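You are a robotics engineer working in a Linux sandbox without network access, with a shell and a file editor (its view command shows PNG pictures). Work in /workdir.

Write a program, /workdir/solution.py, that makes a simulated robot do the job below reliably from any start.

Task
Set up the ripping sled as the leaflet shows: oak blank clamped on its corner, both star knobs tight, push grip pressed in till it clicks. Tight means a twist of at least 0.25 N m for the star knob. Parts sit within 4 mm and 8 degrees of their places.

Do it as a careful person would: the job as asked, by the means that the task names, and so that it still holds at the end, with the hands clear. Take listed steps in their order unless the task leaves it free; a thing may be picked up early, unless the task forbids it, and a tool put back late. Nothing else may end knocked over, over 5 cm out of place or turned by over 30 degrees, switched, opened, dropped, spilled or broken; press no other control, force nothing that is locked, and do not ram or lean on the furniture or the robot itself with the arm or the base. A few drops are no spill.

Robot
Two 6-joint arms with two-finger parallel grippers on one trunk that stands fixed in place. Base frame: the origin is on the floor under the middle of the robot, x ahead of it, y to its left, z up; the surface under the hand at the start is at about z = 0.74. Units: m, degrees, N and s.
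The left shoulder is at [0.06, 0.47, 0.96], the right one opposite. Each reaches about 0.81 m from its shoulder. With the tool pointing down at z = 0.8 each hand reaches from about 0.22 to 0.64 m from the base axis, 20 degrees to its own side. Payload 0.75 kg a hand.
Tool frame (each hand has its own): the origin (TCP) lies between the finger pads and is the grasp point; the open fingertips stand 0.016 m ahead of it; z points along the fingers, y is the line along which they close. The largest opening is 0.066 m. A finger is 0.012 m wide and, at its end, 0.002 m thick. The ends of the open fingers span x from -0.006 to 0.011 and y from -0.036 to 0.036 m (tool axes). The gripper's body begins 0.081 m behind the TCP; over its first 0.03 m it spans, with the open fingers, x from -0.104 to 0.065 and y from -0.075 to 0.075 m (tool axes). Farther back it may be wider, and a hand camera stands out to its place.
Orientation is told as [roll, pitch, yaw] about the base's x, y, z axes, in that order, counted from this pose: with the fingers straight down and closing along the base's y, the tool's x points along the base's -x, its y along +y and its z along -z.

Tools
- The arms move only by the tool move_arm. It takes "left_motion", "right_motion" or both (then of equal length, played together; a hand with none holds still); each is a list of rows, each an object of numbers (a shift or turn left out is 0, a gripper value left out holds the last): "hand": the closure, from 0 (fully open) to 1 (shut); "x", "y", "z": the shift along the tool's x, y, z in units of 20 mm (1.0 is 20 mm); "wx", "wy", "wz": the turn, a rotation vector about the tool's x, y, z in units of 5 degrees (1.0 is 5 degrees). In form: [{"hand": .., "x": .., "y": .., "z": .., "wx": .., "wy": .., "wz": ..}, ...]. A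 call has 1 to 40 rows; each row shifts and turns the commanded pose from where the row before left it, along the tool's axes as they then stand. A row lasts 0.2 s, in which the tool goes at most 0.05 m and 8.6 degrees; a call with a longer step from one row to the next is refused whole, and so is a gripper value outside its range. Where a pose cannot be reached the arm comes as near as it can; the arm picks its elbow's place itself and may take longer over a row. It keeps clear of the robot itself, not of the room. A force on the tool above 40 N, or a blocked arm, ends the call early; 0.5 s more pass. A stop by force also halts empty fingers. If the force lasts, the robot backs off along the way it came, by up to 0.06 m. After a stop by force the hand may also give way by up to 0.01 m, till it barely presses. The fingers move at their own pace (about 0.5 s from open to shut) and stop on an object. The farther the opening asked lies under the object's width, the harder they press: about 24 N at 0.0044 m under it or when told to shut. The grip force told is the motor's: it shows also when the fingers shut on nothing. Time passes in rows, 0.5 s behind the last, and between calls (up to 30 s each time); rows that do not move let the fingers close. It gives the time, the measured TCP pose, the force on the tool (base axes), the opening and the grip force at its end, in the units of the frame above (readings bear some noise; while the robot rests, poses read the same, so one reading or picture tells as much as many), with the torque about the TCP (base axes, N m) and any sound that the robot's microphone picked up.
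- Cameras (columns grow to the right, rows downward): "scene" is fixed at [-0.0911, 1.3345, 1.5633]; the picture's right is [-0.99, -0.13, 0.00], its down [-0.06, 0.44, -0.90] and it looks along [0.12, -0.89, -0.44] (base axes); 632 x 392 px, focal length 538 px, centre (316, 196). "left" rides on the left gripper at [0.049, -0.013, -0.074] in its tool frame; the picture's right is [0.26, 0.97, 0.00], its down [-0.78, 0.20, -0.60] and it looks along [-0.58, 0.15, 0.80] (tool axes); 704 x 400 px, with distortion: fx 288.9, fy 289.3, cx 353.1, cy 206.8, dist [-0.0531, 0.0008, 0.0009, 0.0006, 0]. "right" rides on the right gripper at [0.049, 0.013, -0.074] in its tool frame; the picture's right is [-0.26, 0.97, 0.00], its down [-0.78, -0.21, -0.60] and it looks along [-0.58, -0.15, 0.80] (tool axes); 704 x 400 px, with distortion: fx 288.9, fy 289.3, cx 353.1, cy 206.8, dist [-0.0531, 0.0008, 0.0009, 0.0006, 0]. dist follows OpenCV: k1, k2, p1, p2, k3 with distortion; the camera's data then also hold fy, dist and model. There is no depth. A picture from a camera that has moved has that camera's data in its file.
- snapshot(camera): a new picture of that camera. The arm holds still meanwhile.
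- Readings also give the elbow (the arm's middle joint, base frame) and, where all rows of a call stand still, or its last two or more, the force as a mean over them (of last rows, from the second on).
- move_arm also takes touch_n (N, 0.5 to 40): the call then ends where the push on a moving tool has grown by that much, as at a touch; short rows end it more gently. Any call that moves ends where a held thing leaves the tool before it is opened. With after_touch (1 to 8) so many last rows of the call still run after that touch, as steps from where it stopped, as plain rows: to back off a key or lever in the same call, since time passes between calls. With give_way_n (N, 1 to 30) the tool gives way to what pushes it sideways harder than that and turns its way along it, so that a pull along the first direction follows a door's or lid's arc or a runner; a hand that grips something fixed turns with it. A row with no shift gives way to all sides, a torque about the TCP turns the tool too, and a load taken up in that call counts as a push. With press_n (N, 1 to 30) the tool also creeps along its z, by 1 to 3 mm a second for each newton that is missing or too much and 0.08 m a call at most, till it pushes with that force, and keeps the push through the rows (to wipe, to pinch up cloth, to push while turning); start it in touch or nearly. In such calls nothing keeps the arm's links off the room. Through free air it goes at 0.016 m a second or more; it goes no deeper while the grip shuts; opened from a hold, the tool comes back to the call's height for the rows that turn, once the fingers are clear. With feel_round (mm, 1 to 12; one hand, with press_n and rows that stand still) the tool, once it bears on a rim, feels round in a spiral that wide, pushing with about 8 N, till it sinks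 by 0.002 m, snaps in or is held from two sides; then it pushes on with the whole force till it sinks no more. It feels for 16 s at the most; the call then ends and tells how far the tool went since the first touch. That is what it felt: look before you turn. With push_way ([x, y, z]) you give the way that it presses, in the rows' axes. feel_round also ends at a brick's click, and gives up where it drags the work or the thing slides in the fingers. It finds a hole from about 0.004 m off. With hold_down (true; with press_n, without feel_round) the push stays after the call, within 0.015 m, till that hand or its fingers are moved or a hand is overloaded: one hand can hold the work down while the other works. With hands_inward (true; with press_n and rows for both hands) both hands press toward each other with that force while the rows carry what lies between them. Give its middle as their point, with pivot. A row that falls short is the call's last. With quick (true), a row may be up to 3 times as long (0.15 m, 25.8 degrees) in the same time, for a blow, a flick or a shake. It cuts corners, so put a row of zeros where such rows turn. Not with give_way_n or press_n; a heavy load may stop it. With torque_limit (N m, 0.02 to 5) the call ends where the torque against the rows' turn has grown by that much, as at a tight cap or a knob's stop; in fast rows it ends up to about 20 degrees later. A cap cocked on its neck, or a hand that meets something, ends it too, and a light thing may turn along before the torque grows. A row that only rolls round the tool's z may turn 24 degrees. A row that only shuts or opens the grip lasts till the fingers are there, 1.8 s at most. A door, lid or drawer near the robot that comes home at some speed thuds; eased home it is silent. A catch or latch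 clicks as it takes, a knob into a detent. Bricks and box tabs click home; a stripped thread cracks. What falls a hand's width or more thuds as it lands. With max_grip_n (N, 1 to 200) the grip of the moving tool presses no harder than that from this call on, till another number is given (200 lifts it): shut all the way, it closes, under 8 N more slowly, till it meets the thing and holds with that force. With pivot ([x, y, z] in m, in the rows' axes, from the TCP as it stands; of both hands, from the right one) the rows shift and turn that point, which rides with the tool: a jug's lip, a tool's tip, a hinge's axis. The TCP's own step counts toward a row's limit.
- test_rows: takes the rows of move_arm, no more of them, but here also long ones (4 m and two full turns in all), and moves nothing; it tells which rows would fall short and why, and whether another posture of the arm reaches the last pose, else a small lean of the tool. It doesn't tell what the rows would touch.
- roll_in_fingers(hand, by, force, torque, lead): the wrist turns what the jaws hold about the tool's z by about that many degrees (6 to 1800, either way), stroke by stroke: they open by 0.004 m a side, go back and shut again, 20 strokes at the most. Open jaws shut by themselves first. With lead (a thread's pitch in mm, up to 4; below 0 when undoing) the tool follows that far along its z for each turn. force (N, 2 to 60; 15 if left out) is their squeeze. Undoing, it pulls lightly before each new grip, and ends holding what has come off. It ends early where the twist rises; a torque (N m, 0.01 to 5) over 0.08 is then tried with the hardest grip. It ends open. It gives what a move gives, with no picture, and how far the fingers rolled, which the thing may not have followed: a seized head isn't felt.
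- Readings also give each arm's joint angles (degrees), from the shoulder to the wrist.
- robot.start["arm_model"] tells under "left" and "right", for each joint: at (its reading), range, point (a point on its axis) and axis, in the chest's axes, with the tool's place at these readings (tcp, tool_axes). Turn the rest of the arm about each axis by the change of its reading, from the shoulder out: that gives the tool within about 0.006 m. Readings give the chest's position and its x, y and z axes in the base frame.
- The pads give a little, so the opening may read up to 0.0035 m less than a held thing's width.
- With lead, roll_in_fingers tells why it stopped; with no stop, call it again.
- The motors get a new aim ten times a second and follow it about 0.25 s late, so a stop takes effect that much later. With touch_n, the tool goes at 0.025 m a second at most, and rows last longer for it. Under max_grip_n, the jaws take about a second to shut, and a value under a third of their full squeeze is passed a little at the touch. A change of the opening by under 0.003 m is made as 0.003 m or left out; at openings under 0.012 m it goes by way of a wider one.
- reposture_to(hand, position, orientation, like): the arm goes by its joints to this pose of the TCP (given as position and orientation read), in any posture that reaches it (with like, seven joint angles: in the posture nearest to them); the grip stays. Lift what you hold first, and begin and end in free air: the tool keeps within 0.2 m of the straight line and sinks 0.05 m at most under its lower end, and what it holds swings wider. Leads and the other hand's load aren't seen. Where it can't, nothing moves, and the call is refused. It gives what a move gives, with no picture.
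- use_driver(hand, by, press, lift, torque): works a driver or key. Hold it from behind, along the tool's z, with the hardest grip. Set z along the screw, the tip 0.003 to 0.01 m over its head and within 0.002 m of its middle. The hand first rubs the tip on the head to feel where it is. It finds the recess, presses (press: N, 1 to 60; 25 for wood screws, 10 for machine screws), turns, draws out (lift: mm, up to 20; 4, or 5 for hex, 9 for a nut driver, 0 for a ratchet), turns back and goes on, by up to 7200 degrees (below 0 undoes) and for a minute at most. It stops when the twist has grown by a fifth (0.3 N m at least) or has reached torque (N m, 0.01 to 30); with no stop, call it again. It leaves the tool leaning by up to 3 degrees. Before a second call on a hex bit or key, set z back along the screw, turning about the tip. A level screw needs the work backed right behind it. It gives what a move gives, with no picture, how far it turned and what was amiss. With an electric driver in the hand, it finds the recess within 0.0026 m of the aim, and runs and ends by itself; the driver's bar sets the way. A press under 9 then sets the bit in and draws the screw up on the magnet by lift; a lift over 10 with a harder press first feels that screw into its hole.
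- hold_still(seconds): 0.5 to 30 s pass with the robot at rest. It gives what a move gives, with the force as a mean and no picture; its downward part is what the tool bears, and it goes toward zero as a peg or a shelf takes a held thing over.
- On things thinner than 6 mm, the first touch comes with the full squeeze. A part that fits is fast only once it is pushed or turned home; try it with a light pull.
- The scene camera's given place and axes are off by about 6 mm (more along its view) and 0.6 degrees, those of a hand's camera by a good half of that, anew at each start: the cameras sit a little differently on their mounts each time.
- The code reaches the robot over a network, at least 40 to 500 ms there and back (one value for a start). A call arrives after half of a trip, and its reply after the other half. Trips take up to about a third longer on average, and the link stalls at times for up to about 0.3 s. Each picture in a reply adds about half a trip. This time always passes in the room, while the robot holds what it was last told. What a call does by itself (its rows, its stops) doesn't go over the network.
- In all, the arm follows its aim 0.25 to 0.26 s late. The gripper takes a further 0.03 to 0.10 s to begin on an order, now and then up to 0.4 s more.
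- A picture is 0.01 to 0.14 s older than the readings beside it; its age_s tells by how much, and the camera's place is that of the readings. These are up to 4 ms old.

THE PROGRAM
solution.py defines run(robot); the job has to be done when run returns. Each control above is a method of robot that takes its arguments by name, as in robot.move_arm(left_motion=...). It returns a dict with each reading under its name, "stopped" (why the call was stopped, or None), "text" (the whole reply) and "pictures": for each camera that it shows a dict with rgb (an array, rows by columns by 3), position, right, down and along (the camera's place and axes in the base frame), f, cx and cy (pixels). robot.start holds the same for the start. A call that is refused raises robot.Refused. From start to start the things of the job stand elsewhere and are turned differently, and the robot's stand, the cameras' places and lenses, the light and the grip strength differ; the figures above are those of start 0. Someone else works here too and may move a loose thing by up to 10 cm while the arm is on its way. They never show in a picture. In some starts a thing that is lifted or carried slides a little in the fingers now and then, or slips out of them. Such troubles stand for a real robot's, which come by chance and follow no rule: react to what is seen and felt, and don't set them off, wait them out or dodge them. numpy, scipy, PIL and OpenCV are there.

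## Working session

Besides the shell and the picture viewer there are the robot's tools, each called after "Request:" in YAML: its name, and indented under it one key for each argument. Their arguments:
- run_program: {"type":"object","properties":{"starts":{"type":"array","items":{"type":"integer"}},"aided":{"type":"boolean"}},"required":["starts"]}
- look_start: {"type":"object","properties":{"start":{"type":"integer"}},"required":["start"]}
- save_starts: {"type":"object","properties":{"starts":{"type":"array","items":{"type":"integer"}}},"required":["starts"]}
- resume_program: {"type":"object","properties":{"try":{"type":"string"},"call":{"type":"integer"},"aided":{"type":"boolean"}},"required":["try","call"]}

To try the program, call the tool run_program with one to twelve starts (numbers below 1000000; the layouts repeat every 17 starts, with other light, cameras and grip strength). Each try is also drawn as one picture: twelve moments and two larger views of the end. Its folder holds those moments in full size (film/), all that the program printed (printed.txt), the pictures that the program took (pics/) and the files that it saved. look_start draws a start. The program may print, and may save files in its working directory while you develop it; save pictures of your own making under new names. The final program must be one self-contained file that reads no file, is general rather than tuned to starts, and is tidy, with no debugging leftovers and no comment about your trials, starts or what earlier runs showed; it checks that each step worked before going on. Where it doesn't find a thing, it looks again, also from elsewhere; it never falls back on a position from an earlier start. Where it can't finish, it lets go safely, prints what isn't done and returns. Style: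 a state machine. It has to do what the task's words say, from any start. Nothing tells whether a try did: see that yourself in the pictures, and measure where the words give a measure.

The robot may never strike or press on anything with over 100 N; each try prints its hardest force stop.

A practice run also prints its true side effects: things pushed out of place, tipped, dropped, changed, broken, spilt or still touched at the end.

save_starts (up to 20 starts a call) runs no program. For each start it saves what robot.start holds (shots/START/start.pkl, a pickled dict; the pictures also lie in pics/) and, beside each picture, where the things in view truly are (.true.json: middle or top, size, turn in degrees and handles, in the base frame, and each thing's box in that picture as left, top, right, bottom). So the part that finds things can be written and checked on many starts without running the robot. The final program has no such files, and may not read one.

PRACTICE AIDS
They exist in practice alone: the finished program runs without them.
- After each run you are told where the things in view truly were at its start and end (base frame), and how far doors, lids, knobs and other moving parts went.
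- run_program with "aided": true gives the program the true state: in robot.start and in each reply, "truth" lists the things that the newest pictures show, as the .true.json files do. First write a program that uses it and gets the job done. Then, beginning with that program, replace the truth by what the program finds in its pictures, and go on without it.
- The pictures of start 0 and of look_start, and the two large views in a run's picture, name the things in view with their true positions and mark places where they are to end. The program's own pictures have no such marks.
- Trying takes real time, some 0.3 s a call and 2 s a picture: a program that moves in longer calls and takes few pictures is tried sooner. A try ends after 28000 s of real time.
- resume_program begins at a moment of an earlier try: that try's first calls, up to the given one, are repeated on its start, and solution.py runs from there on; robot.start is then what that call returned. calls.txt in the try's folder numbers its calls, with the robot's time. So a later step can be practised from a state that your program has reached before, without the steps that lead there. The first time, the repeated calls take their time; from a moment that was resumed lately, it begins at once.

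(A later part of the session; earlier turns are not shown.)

```bash
cd /workdir && cat src/i_plan.py src/k_job.py src/z_dev.py
```

```text
from h_find import *


# ---------------------------------------------------------------- grasps and plans

PAD = np.array([TIP_X, 0, TIP - 4 * MM])
SLACK = 8 * MM
CORNERS = np.vstack([skin(spans, 1000) for spans in GRIPPER_BOXES]) * MM


class Seat:
    """A part's place on the sled, and how deep the part goes down into it."""

    def __init__(self, kind, x, y, z, depth, roll=0):
        self.kind, self.depth, self.done = kind, depth * MM, False
        self.pose = frame(rot_y(roll * DEG), mm(x, y, z))
        self.turns = np.array([frame(rot_z(a)) for a in circle(24)]) if kind is KNOB else kind.alike


class Hold:
    """A grasp of one arm: the tool's pose in the part's frame, the part's width there, and the cost so far."""

    def __init__(self, arm, kind, grasp, width, cost):
        self.arm, self.kind, self.grasp, self.width, self.cost = arm, kind, grasp, width, cost
        self.shut, self.least = grasp, width
        self.widest = np.abs(apply(inv(grasp), kind.cloud)[:, 1]).max() < width / 2 + 2 * MM or kind is BAR

    def way_out(self, tools):
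        """The way that the open hand leaves the part: straight up where the part lets it, else along the fingers."""
        return np.where(self.widest & (np.abs(tools[..., 2:3, 1]) < 0.3), UP, -tools[..., :3, 2])


def between_fingers(points, width):
    """Whether the fingers, shut to this width, and the palm keep clear of these points in the tool's frame."""
    x, y, z = points.T / MM
    x0, x1, flare = (np.interp(-z, -FINGER_SECTIONS[:, 0], column) for column in FINGER_SECTIONS[:, 1:4].T)
    return z.min() > -60 and not ((z < 16) & (x > x0) & (x < x1) & (np.abs(y) > width / MM / 2 + flare + 0.8)).any()


@functools.lru_cache(None)
def grasps(kind):
    """The grasps all round each of the kind's pinches, with their widths and demerits."""
    found = []
    for point, axis, width, demerit in kind.pinches:
        across = {"x": rot_z(90 * DEG), "y": np.eye(3), "z": rot_x(90 * DEG)}[axis]
        for flip, angle in itertools.product(circle(2), circle(60)):
            R = across @ rot_y(angle) @ DOWN @ rot_z(flip)
            grasp = frame(R, mm(*point) - R @ PAD)
            if (between_fingers(apply(inv(grasp), kind.cloud), width * MM)
                    and all(np.abs(kind.alike @ grasp - other).max((1, 2)).min() > 5e-4 for other, _, _ in found)):
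                found.append((grasp, width * MM, demerit))
    return found


def strain(hold, space, tools, rise, rough=False):
    """How awkward it is to take up or set down a part with the tool at these poses; infinite where it won't do.

    The part goes straight up or down by rise. A rough reckoning heeds the table but not what stands on it.
    """
    flat = tools.reshape(-1, 4, 4)
    cost = np.full(len(flat), np.inf)
    at = np.flatnonzero(flat[:, 2, 2] < -0.42)
    tips = np.vstack(on_fingers(FINGER_SKIN[FINGER_SKIN[:, 2] == 16], hold.width + SLACK))
    low = np.minimum((flat[at, 2, :3] @ tips.T).min(1), (flat[at, 2, :3] @ CORNERS.T).min(1) - BODY_MARGIN)
    at = at[low + flat[at, 2, 3] > space.table + 0.8 * MM]
    if not len(at):
        return cost.reshape(tools.shape[:-2])
    ways = np.repeat(flat[at][None], 3, 0)
    ways[1, :, :3, 3] += 0.035 * hold.way_out(flat[at])
    ways[2, :, 2, 3] += rise
    q, spare = hold.arm.joints(ways)
    spare, room = spare.min(0), hold.arm.room(q).min(0)
    ok = (spare > 5 * MM) & (room > 6 * DEG) & (np.ptp(q, axis=0).max(-1) < 1)
    at, ways = at[ok], ways[:, ok]
    cost[at] = (4 * np.maximum(1 - spare[ok] / 0.025, 0) ** 2 + 3 * np.maximum(1 - room[ok] / (28 * DEG), 0) ** 2
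                + (np.arccos(-flat[at, 2, 2].clip(-1, 1)) / (40 * DEG)) ** 2 + 0.5 * np.maximum(flat[at, 2, 0], 0))
    if len(at) and not rough:
        steps = [ways[0] + share * (ways[k] - ways[0]) for k, share in ((0, 0), (1, 0.3), (1, 0.7), (2, 0.3), (2, 1))]
        clear = space.gripper(np.array(steps), hold.width + SLACK).min(0)
        cost[at] += np.where(clear > 0.7 * MM, 5 * np.maximum(1 - clear / (7 * MM), 0) ** 2, np.inf)
    return cost.reshape(tools.shape[:-2])


class Plan:
    """A hold, the pose at which to let go of the part, the seat there if any, and the cost of the whole way."""

    def __init__(self, hold=None, target=None, seat=None, cost=np.inf):
        self.hold, self.target, self.seat, self.cost = hold, target, seat, cost


class Planner:
    """Plans a part's way to a seat: at once if one hand can do it, else by a stop on the way."""

    LIFT = 0.045

    def __init__(self, arms, space, sled, kind):
        self.arms, self.space, self.sled, self.kind = arms, space, sled, kind

    def reach(self, hold, poses, turns, rise, rough=False):
        """For each pose of the part: the hold's cost with the strain there, and the best of the equal turns."""
        costs = strain(hold, self.space, poses[:, None] @ turns @ hold.grasp, rise, rough)
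        return hold.cost + costs.min(1), turns[costs.argmin(1)]

    def holds(self, pose, turns, rise):
        """All ways to take the part at this pose."""
        found = []
        for arm in self.arms:
            for grasp, width, demerit in grasps(self.kind):
                (cost,), (turn,) = self.reach(Hold(arm, self.kind, grasp, width, demerit), pose[None], turns, rise)
                if cost < np.inf:
                    found.append(Hold(arm, self.kind, turn @ grasp, width, cost))
        return sorted(found, key=lambda hold: hold.cost)

    def skewed(self, pose):
        """Ways to take a part that is hard to reach with the fingers askew to its faces."""
        found = []
        for grasp, width, demerit in grasps(self.kind):
            tools = pose @ self.kind.alike @ grasp
            for tool in tools[(tools[:, 2, 2] < -0.5) & (np.abs(tools[:, 2, 1]) < 0.13)]:
                pad, level = shift(*apply(tool, PAD)), unit(np.cross(tool[:3, 1], UP))
                for yaw, lean in itertools.product(np.radians([-32, -22, -11, 0, 11, 22, 32]), np.radians([-10, 0, 10])):
                    askew = pad @ frame(rot_z(yaw) @ rot(lean * level)) @ inv(pad) @ tool
                    across = apply(inv(askew) @ pose, self.kind.cloud)
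                    wide = max(2 * np.abs(across[np.abs(across[:, 0] - TIP_X) < 7 * MM, 1]).max(), width)
                    for arm in self.arms:
                        hold = Hold(arm, self.kind, inv(pose) @ askew, wide, demerit + 6 * abs(yaw) + 12 * abs(lean))
                        hold.widest, hold.shut, hold.least = True, inv(pose) @ tool, width
                        hold.cost += strain(hold, self.space, askew, self.LIFT)
                        if hold.cost < np.inf and wide < OPEN - SLACK:
                            found.append(hold)
        return sorted(found, key=lambda hold: hold.cost)

    def direct(self, holds, seat):
        goal, best = self.sled @ seat.pose, Plan()
        for hold in holds:
            (cost,), (turn,) = self.reach(hold, (shift(z=2 * MM) @ goal)[None], seat.turns, seat.depth + 0.02)
            if cost < best.cost:
                best = Plan(hold, goal @ turn, seat, cost)
        return best

    def stops(self, spots):
        """The poses in which the part could be set down on free spots of the table, and their demerits."""
        poses, demerits = [], []
        for number, way in enumerate(self.kind.rests[:1 if self.kind is WASHER else 3]):
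            upright = abs(way[2, 2]) > 0.99
            yaws = [0] if upright and self.kind.round else circle(24)[:24 // (self.kind.turns if upright else 1)]
            turned = np.array([frame(rot_z(yaw)) @ shift(*-apply(way, self.kind.middle)[:2]) @ way for yaw in yaws])
            placed = (np.array([shift(x, y, self.space.table) for x, y in spots])[:, None] @ turned).reshape(-1, 4, 4)
            room = self.space.room(placed, self.kind.cloud[::9])
            poses.append(placed[room > 10 * MM])
            demerits.append(3 * np.maximum(1 - room[room > 10 * MM] / 0.035, 0) + 2 * number
                            + (4 if self.kind in (POST, WASHER) else 0))
        return np.vstack(poses), np.concatenate(demerits)

    def indirect(self, holds, seat, spots, spare_seats):
        """The best way by a stop on the table or in another seat; failing that, a stop that eases the way."""
        ends = self.holds(shift(z=2 * MM) @ self.sled @ seat.pose, seat.turns, seat.depth + 0.02)[:30]
        poses, demerits = self.stops(spots)
        poses = np.vstack([poses] + [(shift(z=2 * MM) @ self.sled @ other.pose)[None] for other in spare_seats])
        seats, demerits = [None] * len(demerits) + spare_seats, np.r_[demerits, [0.5] * len(spare_seats)]
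        detour = 25 + 8 * np.array([self.kind.lying(pose) for pose in poses]) + 40 * np.max(
            [np.linalg.norm(poses[:, :3, 3] - arm.shoulder, axis=1) for arm in self.arms], 0)

        def costs(chosen, rough):
            down = [self.reach(hold, poses[chosen], self.kind.alike, self.LIFT, rough) for hold in holds[:40]]
            onward = [self.reach(hold, poses[chosen], self.kind.alike, self.LIFT, rough)[0] for hold in ends]
            return np.array([cost for cost, _ in down]) + np.min(onward + [detour[chosen]], 0) + demerits[chosen] + 3, down

        order = np.argsort(costs(np.arange(len(poses)), True)[0].min(0))
        best = Plan()
        for chosen in (order[:40], order[40:200:4], order[200:2000:45]):
            if len(chosen) and best.cost > 15:
                total, down = costs(chosen, False)
                h, k = np.unravel_index(total.argmin(), total.shape)
                if total[h, k] < best.cost:
                    other = seats[chosen[k]]
                    target = (self.sled @ other.pose if other else poses[chosen[k]]) @ down[h][1][k]
                    best = Plan(holds[h], target, other, total[h, k])
        return best
from j_rig import *


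# ---------------------------------------------------------------- the job

def pair(kind, x, y, z, depth):
    return [Seat(kind, x, side * y, z, depth) for side in (1, -1)]


def leaflet():
    """The leaflet's steps in their order, each with its seats."""
    return [pair(VEE, -32, 70, -8, 8), pair(STOP, -32, 129, -14, 14), [Seat(GRIP, 38, 0, -12.8, 13)],
            pair(POST, 44, 70, -13, 13), [Seat(BLANK, -32, 0, 29, 30, 45)], pair(BAR, 10, 70, 50, 26),
            pair(WASHER, 10, 70, 66, 10), pair(KNOB, 10, 70, 68, 9)]


class Job:
    """The state machine. Each state is a method that gives the next one."""

    def __init__(self, robot):
        self.rig, self.steps = Rig(robot), leaflet()
        self.thing = self.seat = self.plan = None
        self.troubles, self.tries = 0, 0

    def run(self, state):
        while state:
            say(state.__name__.upper(), self.thing and self.thing.kind.name, "t", round(max(a.reply["clock"] for a in self.rig.arms)))  #dev
            keep(self, state)  #dev
            try:
                state = state()
            except Trouble as trouble:
                say("TROUBLE", trouble)  #dev
                self.trouble = trouble
                state = self.recover

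    def survey(self):
        rig = self.rig
        for arm in rig.arms:
            arm.sync()
        sights = rig.calibrate()
        rig.take_stock(sights)
        rig.map_table(sights)
        return self.choose

    def open_seats(self):
        for step in self.steps:
            seats = [seat for seat in step if not seat.done]
            if seats:
                return seats
        return []

    def spots(self, space):
        cells = np.argwhere(space.open[::12, ::12] > 0.016) * 12
        return np.c_[Space.X[tuple(cells.T)], Space.Y[tuple(cells.T)]]

    def choose(self):
        rig, seats = self.rig, self.open_seats()
        if not seats or seats[0].kind is KNOB:
            return self.finish
        kind = seats[0].kind
        loose = [thing for thing in rig.things if thing.kind is kind and thing.seat is None]
        if not loose:
            seats[0].done = True
            say("SKIP none", kind.name)
            return self.choose
        planners = {thing: Planner(rig.arms, rig.chart(thing), rig.sled.pose, kind) for thing in loose}
        holds = {thing: planners[thing].holds(thing.pose, kind.alike, Planner.LIFT) for thing in loose}
        plans = {(thing, seat): planners[thing].direct(holds[thing], seat) for thing in loose for seat in seats}

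        def cost(thing, seat):
            rest = [min(plan.cost, 12) for (other, twin), plan in plans.items() if other is not thing and twin is not seat]
            return min(plans[thing, seat].cost, 12) + 0.99 * sum(rest) + 0.01 * norm(thing.middle - apply(rig.sled.pose, seat.pose[:3, 3]))

        self.thing, self.seat = min(plans, key=lambda key: cost(*key))
        self.plan, planner = plans[self.thing, self.seat], planners[self.thing]
        if self.plan.cost > 8:
            ways = holds[self.thing] or planner.skewed(self.thing.pose)
            if ways:
                self.plan = min(self.plan, planner.indirect(ways, self.seat, self.spots(planner.space), []), key=lambda plan: plan.cost)
        if self.plan.hold is None:
            say("SKIP noplan", kind.name)
            self.seat.done, self.thing.seat = True, self.seat
            return self.choose
        tilt = lambda T: round(math.degrees(math.acos(min(1, -T[2, 2]))))  #dev
        say("PLAN", kind.name, self.thing.middle / MM, self.plan.hold.arm.side, "tilt", tilt(self.thing.pose @ self.plan.hold.grasp), ">" if self.plan.seat else "~", tilt(self.plan.target @ self.plan.hold.grasp), "pad", apply(self.plan.hold.grasp, PAD) / MM, "cost", float(self.plan.cost), "to", self.plan.target[:3, 3] / MM)  #dev
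        self.tries = 0
        return self.fetch

    def fetch(self):
        if not self.rig.take(self.thing, self.plan.hold):
            return self.choose
        return self.insert if self.plan.seat else self.set_down

    def set_down(self):
        self.rig.set_down(self.thing, self.plan.hold, self.plan.target)
        return self.choose

    def insert(self):
        rig, thing, hold, seat = self.rig, self.thing, self.plan.hold, self.plan.seat
        if not self.tries:
            self.seated = inv(rig.sled.pose) @ self.plan.target
        self.tries += 1
        if not rig.insert(thing, hold, seat, self.seated) and self.tries < 3:
            hold.arm.glide(shift(z=0.02) @ hold.arm.pose())
            return self.insert
        if thing.kind is GRIP:
            for force in (14, 22, 30):
                hold.arm.press(force)
                say("   click?", force, gap(self.plan.target, thing.pose) / U6, hold.arm.read("wrist_force"), hold.arm.reply["text"][-200:], [k for k in hold.arm.reply if not k.startswith(("left", "right"))])
                if "click" in hold.arm.reply["text"]:
                    break
        thing.place(thing.pose, rig.gauge)
        rig.withdraw(hold)
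        if rig.is_seated(hold.arm, thing, self.seated):
            say("OK", thing.kind.name)
        else:
            say("BAD", thing.kind.name)
        thing.seat, seat.done = seat, True
        return self.choose

    def recover(self):
        self.troubles += 1
        if self.troubles > 4 or self.thing is None:
            return None
        for arm in self.rig.arms:
            arm.sync()
            if self.rig.load(arm):
                self.rig.load(arm).place(shift(0, 0, 0.5))
                arm.grip(OPEN)
        self.plan.hold.arm.glide(shift(z=0.05) @ self.plan.hold.arm.pose())
        self.seat.done, self.thing.seat = True, self.seat
        return self.choose

    def finish(self):
        for arm in self.rig.arms:
            self.rig.park(arm)


def run(robot):
    return debug(robot)  #dev
    job = Job(robot)
    job.run(job.survey)
import pickle, io, time, traceback, os  #dev
ALL = {kind.name: kind for kind in KINDS + [SLED]}  #dev
RESUME = None  #dev
class Saver(pickle.Pickler):  #dev
    def persistent_id(self, o):  #dev
        if isinstance(o, Kind): return o.name  #dev
        if isinstance(o, (Space, Trouble, Sight)): return "none"  #dev
        if o is LOG["robot"]: return "robot"  #dev
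        if o is LOG.get("clutter") or o is LOG.get("bare"): return "clutter" if o is LOG["clutter"] else "bare"  #dev
class Loader(pickle.Unpickler):  #dev
    def persistent_load(self, name): return ALL.get(name) or LOG.get(name)  #dev
    def find_class(self, module, name): return globals()[name] if name in globals() and name[0].isupper() else super().find_class(module, name)  #dev
def flat(o):  #dev
    return type(o).__name__, o.__dict__  #dev
def rebuild(name):  #dev
    return globals()[name].__new__(globals()[name])  #dev
def keep(job, state):  #dev
    import sys, types  #dev
    module = sys.modules.setdefault(Job.__module__, types.ModuleType(Job.__module__)); module.__dict__.update({k: v for k, v in globals().items() if isinstance(v, type)})  #dev
    LOG["clutter"], LOG["bare"] = job.rig.clutter, job.rig.bare  #dev
    f = io.BytesIO(); Saver(f).dump(job); LOG.setdefault("keeps", {})[LOG["count"]] = (state.__name__, f.getvalue())  #dev
def debug(robot):  #dev
    LOG["robot"] = robot; t0 = time.process_time()  #dev
    if not RESUME:  #dev
        job = Job(robot); state = job.survey  #dev
    else:  #dev
        old = pickle.load(open(f"/workdir/runs/{RESUME[0]}/log.pkl", "rb")); LOG.update(clutter=old["clutter"], bare=old["bare"], count=RESUME[1])  #dev
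        name, data = old["keeps"][RESUME[1]]; job = Loader(io.BytesIO(data)).load(); job.rig.remap(); state = getattr(job, RESUME[2] if len(RESUME) > 2 else name)  #dev
    try:  #dev
        job.run(state)  #dev
    except Exception:  #dev
        say("CRASH", traceback.format_exc())  #dev
    finally:  #dev
        say("END cpu", round(time.process_time() - t0), "t", round(max(a.reply["clock"] for a in job.rig.arms)))  #dev
        del LOG["robot"]; pickle.dump(LOG, open("log.pkl", "wb")); open("log.txt", "w").write("\n".join(LOG["text"]) + "\n")  #dev
        print("\n".join(line[:150] for line in LOG["text"] if any(w in line for w in ("TROUBLE", "CRASH", "END", "SKIP", "BAD"))))  #dev
```

```bash
cd /workdir && cat src/j_rig.py; cat t3.py show.py jl.py
```

```text
from i_plan import *


# ---------------------------------------------------------------- the robot at the table

TABLE = 0.74
LOOK = unit([0, -0.42, 1])
# Views of the sled and of the table round it, for the left arm: the spot from the sled's middle, the camera's
# distance, and the tool's swing, tilt and roll.
SLED_VIEWS = [(0, 0, 0.3, 0, 0, 0), (0, 0, 0.24, 30, 15, -60), (0, 0, 0.24, -30, 15, 60), (0, 0, 0.22, 0, 35, 0),
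              (0, 0, 0.27, 0, 10, 100)]
TABLE_VIEWS = [(-0.18, 0.04, 0.32, 0, 0, -45), (-0.22, 0.2, 0.32, 0, -20, -20), (-0.17, 0.33, 0.32, 0, -10, 10),
               (0, 0.3, 0.32, 0, 0, 60), (0.02, 0.36, 0.32, 0, 25, 0), (0.18, 0.36, 0.32, 0, 15, 0),
               (0.18, 0.2, 0.32, 30, 15, -30), (0.17, 0, 0.32, 0, 20, -30)]
U6 = np.array([MM, MM, MM, DEG, DEG, DEG])  #dev
np.set_printoptions(precision=1, suppress=True, linewidth=200)  #dev
def say(*words):  #dev
    LOG.setdefault("text", []).append(f"[{LOG['count']}] " + " ".join(f"{w:.2f}" if isinstance(w, float) else str(w) for w in words))  #dev
def shown(tag, *items):  #dev
    LOG["pics"][-1]["tag"] = tag; LOG["pics"][-1]["items"] += [(k.name, p) for k, p in items]  #dev


class Lost(Trouble):
    """A thing that isn't where it was thought to be."""

    def __init__(self, thing):
        super().__init__(f"the {thing.kind.name} isn't where it was")
        self.thing = thing


class Rig:
    """Both arms, what they know of the table, and the motions that the job is made of."""

    def __init__(self, robot):
        self.robot = robot
        self.arms = [Arm(robot, side) for side in ("left", "right")]
        self.table, self.gauge, self.sled, self.things = TABLE, None, None, []
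        self.clutter = np.full(Space.X.shape, 0.18, np.float32)
        self.bare = np.zeros(Space.X.shape, bool)
        self.remap()

    # ------------------------------------------------------------ getting about

    def chart(self, but=None, extra=()):
        standing = [thing for thing in self.things if thing.carrier not in self.arms]
        return Space(self.table, self.clutter, self.bare, bodies(standing, but) + list(extra))

    def remap(self, but=None):
        self.space = self.chart(but)

    def load(self, arm):
        return next((thing for thing in self.things if thing.carrier is arm), None)

    def hull(self, arm):
        """Points all over the gripper and what it holds."""
        load = self.load(arm)
        return np.vstack([BODY_SKIN, *on_fingers(FINGER_SKIN, arm.width if load else OPEN)]
                         + ([apply(load.local, load.kind.cloud[::5])] if load else []))

    def travel(self, arm, goal, width=None):
        """Goes to these joint readings, over all that stands in the way."""
        points, ways = self.hull(arm), []
        if width is not None:
            arm.hand = 1 - width / OPEN
        for lifts in sorted(itertools.product((0, 4, 8, 14, 22), repeat=2), key=sum):
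            corners = [arm.q] + [q - [0, lift * DEG, 0, 0, 0, 0] for q, lift in zip((arm.q, goal), lifts) if lift] + [goal]
            poses = arm.pose(np.vstack([np.linspace(a, b, 3 + int(np.abs(a - b).max() / 0.04))
                                        for a, b in zip(corners, corners[1:])]))
            height = (poses[:, 2, :3] @ points.T).min(1) + poses[:, 2, 3] - self.table
            clear = np.minimum(self.space.clear(poses, points), height - 0.055)
            along = np.r_[0, np.cumsum(np.linalg.norm(np.diff(poses[:, :3] @ [0.08, 0, 0, 1], axis=0), axis=1))]
            need = np.minimum(np.minimum(clear[0] + 0.3 * along, clear[-1] + 0.3 * (along[-1] - along)), 0.03)
            ways.append(((clear - need).min() - sum(lifts) * 0.05 * MM, corners))
            if (clear - need).min() > -3 * MM:
                break
        arm.move(*max(ways, key=lambda way: way[0])[1][1:])

    def park(self, arm):
        goal = arm.joints(frame(rot_z(-0.3 * arm.sign) @ DOWN, arm.shoulder + [0.27, 0.02 * arm.sign, 0.07]))[0]
        if np.abs(goal - arm.q).max() > 0.1:
            self.travel(arm, goal)

    def alone(self, arm):
        """Gets the other arm out of this one's way."""
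        self.park(self.arms[1 - self.arms.index(arm)])

    def vantage(self, arm, point, distance, turn):
        """Joint readings at which the camera looks at a point from about so far, the tool turned about like this."""
        options = np.array(list(itertools.product(range(-40, 41, 10), range(-30, 51, 10), (1, 1.2, 1.45, 1.75))))
        outward = rot_z(heading(point - arm.shoulder))
        poses = np.tile(np.eye(4), (len(options), 1, 1))
        poses[:, :3, :3] = outward @ spin(1, -options[:, 1] * DEG) @ outward.T @ spin(2, options[:, 0] * DEG) @ turn
        ahead = arm.seat[:3, 3] + distance * options[:, 2:] * (arm.seat[:3, :3] @ LOOK)
        poses[:, :3, 3] = point - (poses[:, :3, :3] @ ahead[..., None])[..., 0]
        q, spare = arm.joints(poses)
        fine = (spare > 0.01) & (arm.room(q) > 8 * DEG) & (self.space.clear(poses, self.hull(arm)) > 0.015)
        cost = (((options - [0, 0, 1]) / [20, 10, 0.12]) ** 2).sum(1)
        return q[fine][cost[fine].argmin()] if fine.any() else None

    # ------------------------------------------------------------ looking

    def look(self, arm):
        reply = self.robot.snapshot(camera=arm.side)
        LOG["count"] += 1  #dev
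        LOG["pics"].append(dict(n=LOG["count"], side=arm.side, q=arm.q, w=arm.width, cam=arm.camera(), seat=arm.seat, tool=arm.pose(), truth=reply.get("truth"), tag="", items=[], jpg=cv2.imencode(".jpg", np.asarray(reply["pictures"][arm.side]["rgb"])[..., ::-1], [cv2.IMWRITE_JPEG_QUALITY, 96, cv2.IMWRITE_JPEG_SAMPLING_FACTOR, cv2.IMWRITE_JPEG_SAMPLING_FACTOR_444])[1], meta={k: v for k, v in reply["pictures"][arm.side].items() if k != "rgb"}))  #dev
        return Sight(arm, reply["pictures"][arm.side])

    def tour(self, arm, middle, views):
        """Takes these views round a point, as far as the arm can."""
        sights, side = [], -arm.sign
        for x, y, distance, swing, tilt, roll in views:
            point = middle + [x, side * y, 0]
            turn = rot_z(heading(point - arm.shoulder) + side * swing * DEG) @ rot_y(-tilt * DEG) @ DOWN
            q = self.vantage(arm, point, distance, turn @ rot_z(side * roll * DEG))
            if q is not None:
                self.travel(arm, q)
                sights.append(self.look(arm))
        return sights

    def lock(self, sight, wide=False):
        """The sled's match in a picture, or None if it isn't plain to see."""
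        cov, others = 4 * self.gauge.doubt(sight), bodies(self.things, self.sled)
        match = fit([(sight.view, sight.camera, others)], SLED.shape, self.sled.pose, cov, (5, 3, 2, 1.2, 0.8, 0.8))
        if wide or match.score < 0.68:
            match = max(match, roam(sight, self.sled.pose, cov + spread(5, 5, 0, 0, 0, 3), others), key=lambda m: m.merit)
        say("   sled", match.score, match.count, gap(self.sled.pose, match.pose) / U6)  #dev
        return match if match.score > 0.64 and match.count > 60 else None

    def fix(self, sight):
        """Corrects the sled's place and the arm's errors by a picture; gives the sled's pose as that one shows it."""
        self.gauge.loosen(0.7 * MM, 0.25 * DEG)
        match = self.lock(sight)
        if match is None:
            return None
        shown("fix", (SLED, match.pose))  #dev
        moved = gap(self.sled.pose, match.pose)
        if norm(moved[:2]) > 4 * MM:
            self.gauge.loosen(norm(moved[:2]), abs(moved[5]))
        seen = inv(sight.camera) @ match.pose
        self.gauge.learn([(sight.arm, sight.q, seen, match.info)])
        return sight.camera @ seen

    def locate(self, thing, sights):
        """Sets a resting thing's pose by pictures from close by."""
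        kind, others, prior = thing.kind, bodies(self.things, thing), thing.pose
        shifts = np.array([shift(x, y) for x in np.arange(-9, 10, 3) * MM for y in np.arange(-9, 10, 3) * MM])
        scores = scan(sights[0].view, kind.shape, inv(sights[0].camera) @ prior, inv(prior) @ shifts @ prior, 9)
        starts = [prior] + peaks(scores, shifts @ prior, 2, 4 * MM)
        match = max((lay_over(kind, start, resting(kind, start, 3, 4), sights, others, (6, 4, 2, 1.2, 0.8))
                     for start in starts), key=lambda match: match.merit)
        say("   locate", kind.name, match.score, match.count, gap(prior, match.pose) / U6)  #dev
        shown("locate", (kind, match.pose))  #dev
        if match.merit < 0.44:
            raise Lost(thing)
        thing.place(match.pose, thing.carrier)

    def behold(self, thing, sight):
        """Sets a held thing's pose in the fingers by a picture; tells whether it was plain to see."""
        kind, others, prior = thing.kind, bodies(self.things, thing), thing.pose
        pad = inv(thing.local) @ shift(*PAD)
        cov = adjoint(pad) @ spread(1.5, 0.7, 1.5, 2, 5, 2) @ adjoint(pad).T
        slides = np.array([pad @ frame(rot_y(a * DEG), mm(x, 0, z)) @ inv(pad)
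                           for a in range(-42, 43, 6) for x in range(-12, 13, 3) for z in range(-9, 13, 3)])
        scores = scan(sight.view, kind.shape, inv(sight.camera) @ prior, slides, 11, 100)
        matches = [lay_over(kind, prior @ slide, cov, [sight], others, (6, 4, 2, 1.2, 0.8, 0.8))
                   for slide in [np.eye(4)] + peaks(scores, slides, 3, 4 * MM)]
        match = max(matches, key=lambda match: match.merit + 0.04 * (match is matches[0]))
        say("   behold", kind.name, match.score, match.count, gap(prior @ pad, match.pose @ pad) / U6, [round(m.merit, 2) for m in matches])  #dev
        shown("behold", (kind, match.pose))  #dev
        if match.merit > 0.42:
            thing.place(match.pose, thing.carrier)
        return match.merit > 0.42

    # ------------------------------------------------------------ the first look round

    def overview(self, arm):
        """A picture that shows the sled, and the sled's pose in it."""
        for x, y in ((0.48, 0), (0.45, 0.15), (0.45, -0.15), (0.6, 0), (0.35, 0)):
            for sight in self.tour(arm, np.array([x, y, self.table]), [(0, 0, 0.39, 0, 0, -45)]):
                match = find_sled(sight.mask(), self.table, spread(20, 20, 15, 4, 4, 8))
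                if match.score > 0.66 and match.count > 250:
                    return sight, match.pose
        raise Trouble("the sled isn't to be seen")

    def calibrate(self):
        """Finds the sled, and from views of it, how far the arms and their cameras are from their readings."""
        sightings, taken = [], []
        for arm in self.arms:
            self.alone(arm)
            first, pose = self.overview(arm)
            if self.sled is None:
                level = frame(rot_z(heading(pose[:3, 0])), [*pose[:2, 3], self.table]) @ SLED.rests[0]
                self.gauge = Gauge(self.arms, level)
                self.sled = Thing(SLED, level, self.gauge)
                self.things = [self.sled]
                self.clutter[np.hypot(Space.X - level[0, 3], Space.Y - level[1, 3]) < 0.33] = 0.1
                self.remap()
            sights = [first] + self.tour(arm, self.sled.pose[:3, 3], SLED_VIEWS)
            arm.seat, score = find_mount([sight.unmask().view for sight in sights[:3]], arm.width, arm.seat)
            say("mount", arm.side, score)  #dev
            count = 0
            for sight in sights:
                match = self.lock(sight.mask(), count < 3)
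                if match and match.score > 0.68:
                    sightings.append((arm, sight.q, inv(sight.camera) @ match.pose, match.info))
                    self.gauge.learn(sightings, afresh=True)
                    count += 1
            if count < 3 or score < 0.55:
                raise Trouble(f"the {arm.side} camera couldn't be set by the sled")
            taken += sights + [sight.mask() for sight in self.tour(arm, self.sled.pose[:3, 3], TABLE_VIEWS)]
        for sight in taken:
            match = self.lock(sight) if all(sight.q is not q for _, q, _, _ in sightings) else None
            if match and match.score > 0.72 and match.count > 150:
                sightings.append((sight.arm, sight.q, inv(sight.camera) @ match.pose, match.info))
        self.gauge.learn(sightings, afresh=True)
        self.gauge.anchor()
        self.table = (self.sled.pose @ inv(SLED.rests[0]))[2, 3]
        say("errors", [arm.errors[5:11] / DEG for arm in self.arms], "sled", self.sled.pose[:3, 3] / MM)  #dev
        return taken

    def take_stock(self, sights):
        """Adds the things that these pictures show and that aren't known yet."""
        for kind in KINDS:
            for ways in (kind.rests[:2 if kind is WASHER else 1], kind.rests[1:]):
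                lacking = kind.count - sum(thing.kind is kind for thing in self.things)
                if lacking and ways:
                    self.things += find(kind, ways, sights, self.table, self.things, lacking)
        say("stock", [(thing.kind.name[-4:], round(getattr(thing, "merit", 0), 2)) for thing in self.things])  #dev

    def map_table(self, sights):
        """Notes what else stands on the table, and the bare table among the kit."""
        heights, bare = carve(sights, self.table, self.things)
        self.clutter = heights * ~(footprints(self.things, self.table, 0.012) & (heights < 0.03))
        among = np.zeros(heights.shape, np.uint8)
        corners = np.argwhere(footprints(self.things, self.table, 0.008))[:, ::-1].astype(np.int32)
        cv2.fillConvexPoly(among, cv2.convexHull(corners), 1)
        self.bare = (bare | footprints(self.things[1:], self.table, 0.012)) & (cv2.dilate(among, np.ones((13, 13))) > 0)
        self.remap()

    # ------------------------------------------------------------ handling

    def opening(self, hold, tool, most):
        """The widest opening, up to so much over the part's width, at which the hand can come and go."""
        poses = np.array([shift(*hold.way_out(tool) * way) @ tool for way in mm(0, 10, 22, 35)])
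        widths = np.minimum(hold.width + np.arange(most, SLACK - MM, -4 * MM), OPEN)
        return max(widths, key=lambda width: min(self.space.gripper(poses, width).min(), 4 * MM))

    def view(self, arm, thing, turn, width=None):
        """A picture of a resting thing from close by."""
        self.remap()
        q = self.vantage(arm, thing.middle, 0.165 + max(thing.kind.radius - 0.05, 0), turn)
        if q is None:
            raise Trouble(f"no way to look at the {thing.kind.name}")
        self.travel(arm, q, width)
        return self.look(arm).mask()

    def take(self, thing, hold):
        """Takes a thing up; tells False, with nothing touched, if it doesn't lie quite as the hold was planned for."""
        arm, planned = hold.arm, thing.pose @ hold.grasp
        self.alone(arm)
        sights = [self.view(arm, thing, planned[:3, :3], OPEN)]
        self.locate(thing, sights)
        tool = thing.pose @ hold.grasp
        if norm(gap(planned, tool) / [1, 1, 1, 15, 15, 15]) > 8 * MM:
            return False
        around = self.chart(thing)
        self.space, whole = around, self.space
        width, out = self.opening(hold, tool, 24 * MM), hold.way_out(tool)
        above = max((apply(thing.pose, thing.kind.cloud) - apply(tool, PAD)) @ UP) if out[2] == 1 else 0.02
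        self.space = whole
        self.travel(arm, arm.joints(shift(*out * (above + 0.02)) @ tool)[0], width)
        arm.glide(shift(*out * 0.018) @ tool)
        self.locate(thing, [self.look(arm).mask()] + sights)
        tool = thing.pose @ hold.grasp
        arm.glide(shift(*out * MM) @ tool, 0.006)
        left = arm.settle(tool, PAD, MM, 1.3 * MM)
        say("   settled", left / MM, "opening", width / MM)  #dev
        self.space = around
        self.grasp(thing, hold)
        arm.glide(shift(z=Planner.LIFT) @ arm.pose())
        self.check_grip(thing, hold)
        return True

    def grasp(self, thing, hold):
        """Shuts the fingers on a thing, which squares it up between them."""
        arm, rested = hold.arm, thing.pose
        arm.grip(0, 4)
        say("   grip", arm.width / MM, "of", hold.least / MM, "tool moved", gap(rested @ hold.grasp, arm.pose()) / U6)  #dev
        if not hold.least - 4.5 * MM < arm.width < hold.width + 4 * MM:
            self.withdraw(hold)
            raise Trouble(f"the fingers missed the {thing.kind.name}")
        pad = shift(*PAD)
        off = gap(arm.pose() @ pad, rested @ hold.grasp @ pad) * [1, 0, 1, 0, 1, 0]
        thing.place(arm.pose() @ pad @ nudge(off) @ inv(hold.shut @ pad), arm)
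        thing.seat, hold.width = None, hold.least

    def check_grip(self, thing, hold):
        if hold.arm.width < max(hold.width - 8 * MM, 4 * MM):
            raise Lost(thing)

    def withdraw(self, hold):
        """Opens the fingers and takes them off the part."""
        arm = hold.arm
        arm.sync()
        tool = arm.pose()
        arm.grip(self.opening(hold, tool, 12 * MM))
        arm.glide(shift(*hold.way_out(tool) * 0.035) @ tool, 0.01)

    def set_down(self, thing, hold, target):
        """Puts a held thing on the table."""
        arm = hold.arm
        self.travel(arm, arm.joints(shift(z=0.035) @ target @ inv(thing.local))[0])
        self.check_grip(thing, hold)
        self.behold(thing, self.look(arm).mask())
        arm.glide(shift(z=6 * MM) @ target @ inv(thing.local), 0.008)
        arm.settle(shift(z=4 * MM) @ target @ inv(thing.local), PAD, 2 * MM, 3 * MM, 3)
        arm.glide(shift(z=-3 * MM) @ target @ inv(thing.local), 0.004)
        say("   set down", gap(target, thing.pose) / U6, arm.read("wrist_force"))  #dev
        arm.press(3)
        say("   pressed", gap(target, thing.pose) / U6, arm.read("wrist_force"))  #dev
        off = (thing.middle - apply(target, thing.kind.middle)) * [1, 1, 0]
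        thing.place(shift(*off) @ target)
        self.withdraw(hold)

    def line_up(self, thing, hold, seated, height):
        """Brings a held part just so high over its seat, which is given in the sled's frame; gives that in the room."""
        arm, goal = hold.arm, self.sled.pose @ seated
        self.travel(arm, arm.joints(shift(z=height + 0.022) @ goal @ inv(thing.local))[0])
        for lower in (4 * MM, 0):
            self.check_grip(thing, hold)
            sight = self.look(arm).mask()
            self.behold(thing, sight)
            sled = self.fix(sight)
            goal = (self.sled.pose if sled is None else sled) @ seated
            tool = shift(z=height + lower) @ goal @ inv(thing.local)
            arm.glide(tool, 0.006) if lower else None
        left = arm.settle(tool, thing.local[:3, 3], 0.5 * MM, 1.5 * MM)
        say("   lined up", left / MM)  #dev
        return goal

    def insert(self, thing, hold, seat, seated):
        """Puts a held part into its seat; tells whether it went down."""
        arm = hold.arm
        goal = self.line_up(thing, hold, seated, seat.depth + 2.5 * MM)
        arm.glide(shift(z=seat.depth - 5 * MM) @ goal @ inv(thing.local), 0.003)
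        off = lambda: (inv(shift(*goal[:3, 3])) @ thing.pose)[:3, 3]
        say("   lowered", off() / MM, arm.read("wrist_force"))  #dev
        if off()[2] < seat.depth - 3 * MM:
            arm.glide(shift(z=-off()[2] - 2 * MM) @ arm.pose(), 0.005)
            say("   further", off() / MM, arm.read("wrist_force"))  #dev
        if off()[2] > 2 * MM:
            arm.press(8, feel_round=3)
        else:
            arm.press(5)
        say("   pressed", off() / MM, arm.read("wrist_force"), arm.reply["stopped"])  #dev
        return off()[2] < 3 * MM

    def is_seated(self, arm, thing, seated):
        """Looks at a part that was let go in its seat, and notes where it truly is."""
        sight = self.view(arm, thing, arm.pose()[:3, :3])
        sled = self.fix(sight)
        goal = (self.sled.pose if sled is None else sled) @ seated
        others = bodies(self.things, thing)
        match = max((lay_over(thing.kind, start, spread(1.5, 1.5, 1.5, 3, 3, 3), [sight], others) for start in (goal, thing.pose)),
                    key=lambda match: match.merit)
        off = gap(goal, match.pose)
        say("   SEATED?", thing.kind.name, match.score, match.count, off / U6)  #dev
        shown("seated", (thing.kind, match.pose))  #dev
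        if match.merit < 0.4:
            raise Lost(thing)
        thing.place(self.sled.pose @ seated @ nudge(off), self.gauge)
        return norm(off[:3]) < 3.2 * MM and norm(off[3:]) < 7 * DEG
from dev import *
from i_plan import *
K={k.name:k for k in KINDS+[SLED]}
class R:
    def __init__(s,n): s.start=pickle.load(open(f'shots/{n}/start.pkl','rb'))
def two(k,x,y,z,d): return [Seat(k,x,s*y,z,d) for s in(1,-1)]
STEPS=[two(VEE,-32,70,-8,8),two(STOP,-32,129,-14,14),[Seat(GRIP,38,0,-12.8,13)],two(POST,44,70,-13,13),[Seat(BLANK,-32,0,29,30,45)],two(BAR,10,70,50,26),two(WASHER,10,70,66,10),two(KNOB,10,70,68,9)]
tl=lambda T:round(math.degrees(math.acos(min(1,-T[2,2]))))
for n in map(int,sys.argv[1:]):
    W=pickle.load(open(f'v/world{n}.pkl','rb')); things=[Thing(K[k],p) for k,p in W['things']]; sled=things[0].pose; r=R(n); arms=[Arm(r,h) for h in('left','right')]
    H=W['H']*~(footprints(things,.74,.012)&(W['H']<.03)); fp=footprints(things,.74,.008); hull=np.zeros(H.shape,np.uint8); cv2.fillConvexPoly(hull,cv2.convexHull(np.argwhere(fp)[:,::-1].astype(np.int32)),1)
    bare=(W['bare']|footprints(things[1:],.74,.012))&(cv2.dilate(hull,np.ones((13,13)))>0); t0=time.time(); txt=''
    for seats in STEPS:
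        seats=list(seats); kind=seats[0].kind; txt+=' |'+kind.name[-4:]
        for it in range(7):
            if not seats: break
            loose=[t for t in things if t.kind is kind and t.seat is None]
            if not loose: txt+=' none'; break
            P={}; D={}
            for t in loose:
                pl=Planner(arms,Space(.74,H,bare,bodies(things,t)),sled,kind); hs=pl.holds(t.pose,kind.alike,.045); P[t]=pl,hs
                for s in seats: D[t,s]=pl.direct(hs,s)
            c=lambda t,s:min(D[t,s].cost,12)+sum(min(min(D[t2,s2].cost,12) for t2 in loose if t2 is not t) for s2 in seats if s2 is not s and len(loose)>1)*.999
            t,s=min(D,key=lambda k:c(*k)+1e-3*norm(k[0].middle-apply(sled,k[1].pose[:3,3]))); p=D[t,s]; pl,hs=P[t]
            if not hs: hs=pl.skewed(t.pose); txt+=' SKEW'
            if p.cost>8 and hs:
                g=np.argwhere(pl.space.open[::12,::12]>.016)*12; spots=np.c_[Space.X[g[:,0],g[:,1]],Space.Y[g[:,0],g[:,1]]]
                p2=pl.indirect(hs,s,spots,[])
                if p2.cost<p.cost: p=p2
            if p.hold is None: txt+=f' NOPLAN({len(hs)})'; t.seat=s; t.pose=sled@s.pose; seats.remove(s); continue
            txt+=f" {p.hold.arm.side[0].upper()}{tl(t.pose@p.hold.grasp)}{'>' if p.seat else '~'}{tl(p.target@p.hold.grasp)}:{p.cost:.0f}"
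            t.pose=p.target
            if p.seat is s: t.seat=s; seats.remove(s)
    print(n,f'{time.time()-t0:.0f}s',txt)
"""show.py RUN n1,n2,tag,... [cols] [scale] [crop]"""
from dev import *
from e_parts import *
K={k.name:k for k in KINDS+[SLED]}
log=pickle.load(open('runs/'+sys.argv[1]+'/log.pkl','rb'))
tags=sys.argv[2].split(','); ims=[]; first=min(c['n'] for c in log['calls']+log['pics'])-1
import glob
for d in log['pics']:
    if d['tag'] in tags or str(d['n']) in tags:
        if 'jpg' in d: bgr=cv2.imdecode(d['jpg'],1)
        else:
            import json
            f=min(glob.glob(f"runs/{sys.argv[1]}/pics/*_{d['side']}.json"),key=lambda f:norm(np.array(json.load(open(f))['position'])-d['meta']['position'])); bgr=cv2.imread(f[:-4]+'png')
        v=View(dict(d['meta'],rgb=bgr[...,::-1])); v.free=free_pixels(v,d['seat'],d['w'])
        im=draw(v,[(K[k].shape,inv(d['cam'])@P) for k,P in d['items']] if 'raw' not in tags else [],float(sys.argv[4]) if len(sys.argv)>4 else 1,.65,eval(sys.argv[5]) if len(sys.argv)>5 else (100,0,604,300))
        cv2.putText(im,f"{d['n']} {d['tag']}",(5,18),0,.6,(0,0,255),2); ims.append(im)
mont(ims,'v/a.png',int(sys.argv[3]) if len(sys.argv)>3 else 3)
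from dev import *
from f_arm import *
np.set_printoptions(precision=2,suppress=True,linewidth=220,floatmode='fixed',sign=' ')
class R:
    def __init__(s,n): s.start=pickle.load(open(f'shots/{n%17}/start.pkl','rb'))
def calls(run):
    log=pickle.load(open(f'runs/{run}/log.pkl','rb')); r=R(int(run.split('start')[1])); arms={h:Arm(r,h) for h in('left','right')}
    for c in log['calls']:
        h=c['side']; a=arms[h]; T=a.chain(c['q']); J=np.array([np.r_[(a.chain(c['q']+1e-5*d)-T)[:3,3],rotvec(a.chain(c['q']+1e-5*d)[:3,:3]@T[:3,:3].T)] for d in np.eye(6)])/1e-5
        c['J']=J; c['tau']=-J@np.r_[c['reply'].get(h+'_mean force',c['reply'][h+'_wrist_force']),c['reply'][h+'_ft_torque']]; c['slack']=np.degrees(c['aim']-c['q']+c['sag']); c['ja']=np.array(c['reply'][h+'_joint angles'])[JOINTS]
    return log['calls']
if __name__=='__main__':
  a,b=int(sys.argv[2]),int(sys.argv[3]); last={}
  for c in calls(sys.argv[1]):
    h=c['side']
    if a<=c['n']<=b and h in last:
        p=last[h]; D=np.degrees
        print(c['n'],h[0],c['tag'][:4],'da',D(c['aim']-p['aim']).clip(-9.99,9.99),'dq',D(c['q']-p['q']).clip(-9.99,9.99),'s',c['slack'],'t',c['tau'],c['reply'].get('heard',''))
    last[h]=c
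    if c['n']==b: print(c['ja'])
```

View /workdir/start0/pics/000_scene.png

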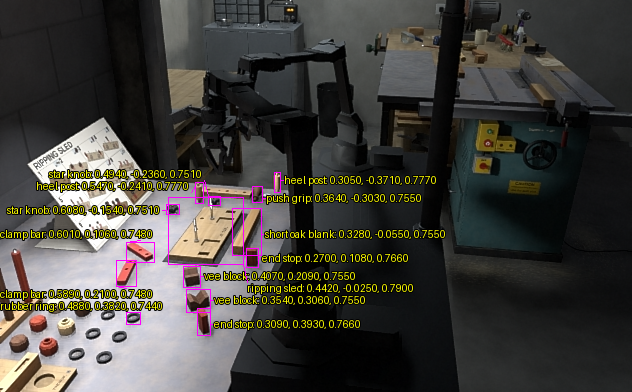

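```bash
cd /workdir && cat x6.py; ls; ls runs | tail -50; cat lay.py | head -30
```

```text
RESUME=("017_start7",417,"turn")
def turn(self):
    rig,thing,goal=self.rig,self.thing,self.goal; arm=self.plan.hold.arm
    off=lambda:(inv(shift(*goal[:3,3]))@arm.pose()@local)[:3,3]/MM
    local=thing.local; axis=shift(*thing.pose[:3,3]); pose0=arm.pose()
    def orbit(pose,a): return axis@frame(rot_z(-a*DEG))@inv(axis)@pose
    def tell(tag): say(tag,off(),np.degrees(arm.aim-arm.q+arm.sag(arm.q)),round(math.degrees(arm.q[5]),1),round(arm.width/MM,1),arm.read('ft_torque')*100,arm.reply.get('heard'),arm.reply['stopped'])
    def pull():
        arm.sync(); arm.glide(shift(z=5*MM)@arm.pose(),.004); tell('pull'); arm.glide(shift(z=-(off()[2]-z0)*MM)@arm.pose(),.004); arm.bear(2,local[:3,3]); tell('back')
    z0=off()[2]; pull()
    a=0
    for k in range(3):
        lead=arm.aim-arm.q; q=arm.joints(np.array([orbit(arm.pose(),b) for b in(7,14,21,30)]))[0]; arm.play(list(q+lead)); tell('turned'); z0=off()[2]; pull()
    for s in range(14):
        arm.sync(); arm.grip(.048); z=off()[2]*MM
        base=shift(z=z-6.8*MM)@pose0
        arm.follow([orbit(base,b) for b in range(80,-101,-10)],.03); arm.settle(orbit(base,-100),PAD,MM,MM,4); tell('at start'); arm.grip(0,4); tell('gripped')
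        tight=False
        for k in range(6):
            arm.follow([orbit(base,-100+30*k+b) for b in(10,20,30)],.03)
            lag=math.degrees(arm.aim[5]-arm.q[5])
            if k==5 or lag>1.2: tell('stroke')
            if lag>5: tight=True; break
        if tight: break
    for k in range(5):
        arm.play([arm.aim+np.array([0,0,0,0,0,2*DEG])]*2); tell('more')
    arm.sync(); arm.grip(.05); arm.glide(shift(z=.04)@arm.pose()); rig.look(arm)
    return None
Job.turn=turn
armfit.py
base.py
build.py
cal13.py
col.py
dev.py
fingerfit.py
fitlib.py
jl.py
lay.py
mont.py
old_h_plan.py
old_src4
partfit.py
pics
py
runs
shots
show.py
sledfit.py
sledm.py
solution.py
src
start0
t1.py
t10.py
t2.py
t3.py
t4.py
t5.py
t6.py
t7.py
t8.py
t9.py
tfind.py
v
vis.py
x1.py
x2.py
x3.py
x4.py
x6.py
xlib.py
002_start1
003_start0
004_start0
005_start0
006_start0
007_start0
008_start0
008_start10
008_start3
008_start6
009_start0
009_start3
010_start3
011_start0
012_start0
013_start0
013_start1
013_start10
013_start11
013_start2
013_start3
013_start4
013_start5
013_start6
013_start7
013_start8
013_start9
014_start16
014_start2
014_start7
015_start0
015_start17
015_start34
016_start7
017_start7
018_start7
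import json,glob,numpy as np,cv2,math
def things(n):
    out={}
    for c in('scene','left','right'):
        d=json.load(open(f'/workdir/shots/{n}/pics/000_{c}.true.json'))
        for t in (d if isinstance(d,list) else d['things']): out[t['name'],tuple(t['centre'])]=t
    return list(out.values())
if __name__=='__main__':
    col={'vee block':(40,80,140),'end stop':(0,0,200),'heel post':(0,140,255),'clamp bar':(0,0,255),'washer':(120,120,120),'short oak blank':(100,170,200),'star knob':(0,0,0),'push grip':(200,0,200),'ripping sled':(150,200,220)}
    ims=[]
    for n in range(17):
        im=np.full((300,520,3),255,np.uint8); P=lambda x,y:(int(260-y*450),int(340-x*450))
        for s in(.47,-.47): cv2.circle(im,P(.06,s),int(.595*450),(200,200,200),1)
        T=things(n)
        for t in T:
            x,y,_=t['centre']; a=math.radians(t['yaw']); sx,sy=t['size'][:2]
            if t['name']=='push grip': sx=.077
            pts=[P(x+u*sx/2*math.cos(a)-v*sy/2*math.sin(a),y+u*sx/2*math.sin(a)+v*sy/2*math.cos(a)) for u,v in((1,1),(1,-1),(-1,-1),(-1,1))]
            cv2.fillPoly(im,[np.array(pts)],col.get(t['name'],(0,200,0)))
        cv2.putText(im,f'{n} n={len(T)}',(5,15),0,.5,(0,0,0)); cv2.rectangle(im,(0,0),(519,299),(0,0,0)); ims.append(im)
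    ims.append(ims[0]*0)
    cv2.imwrite('v/a.png',np.vstack([np.hstack(ims[i:i+3]) for i in range(0,18,3)]))
```

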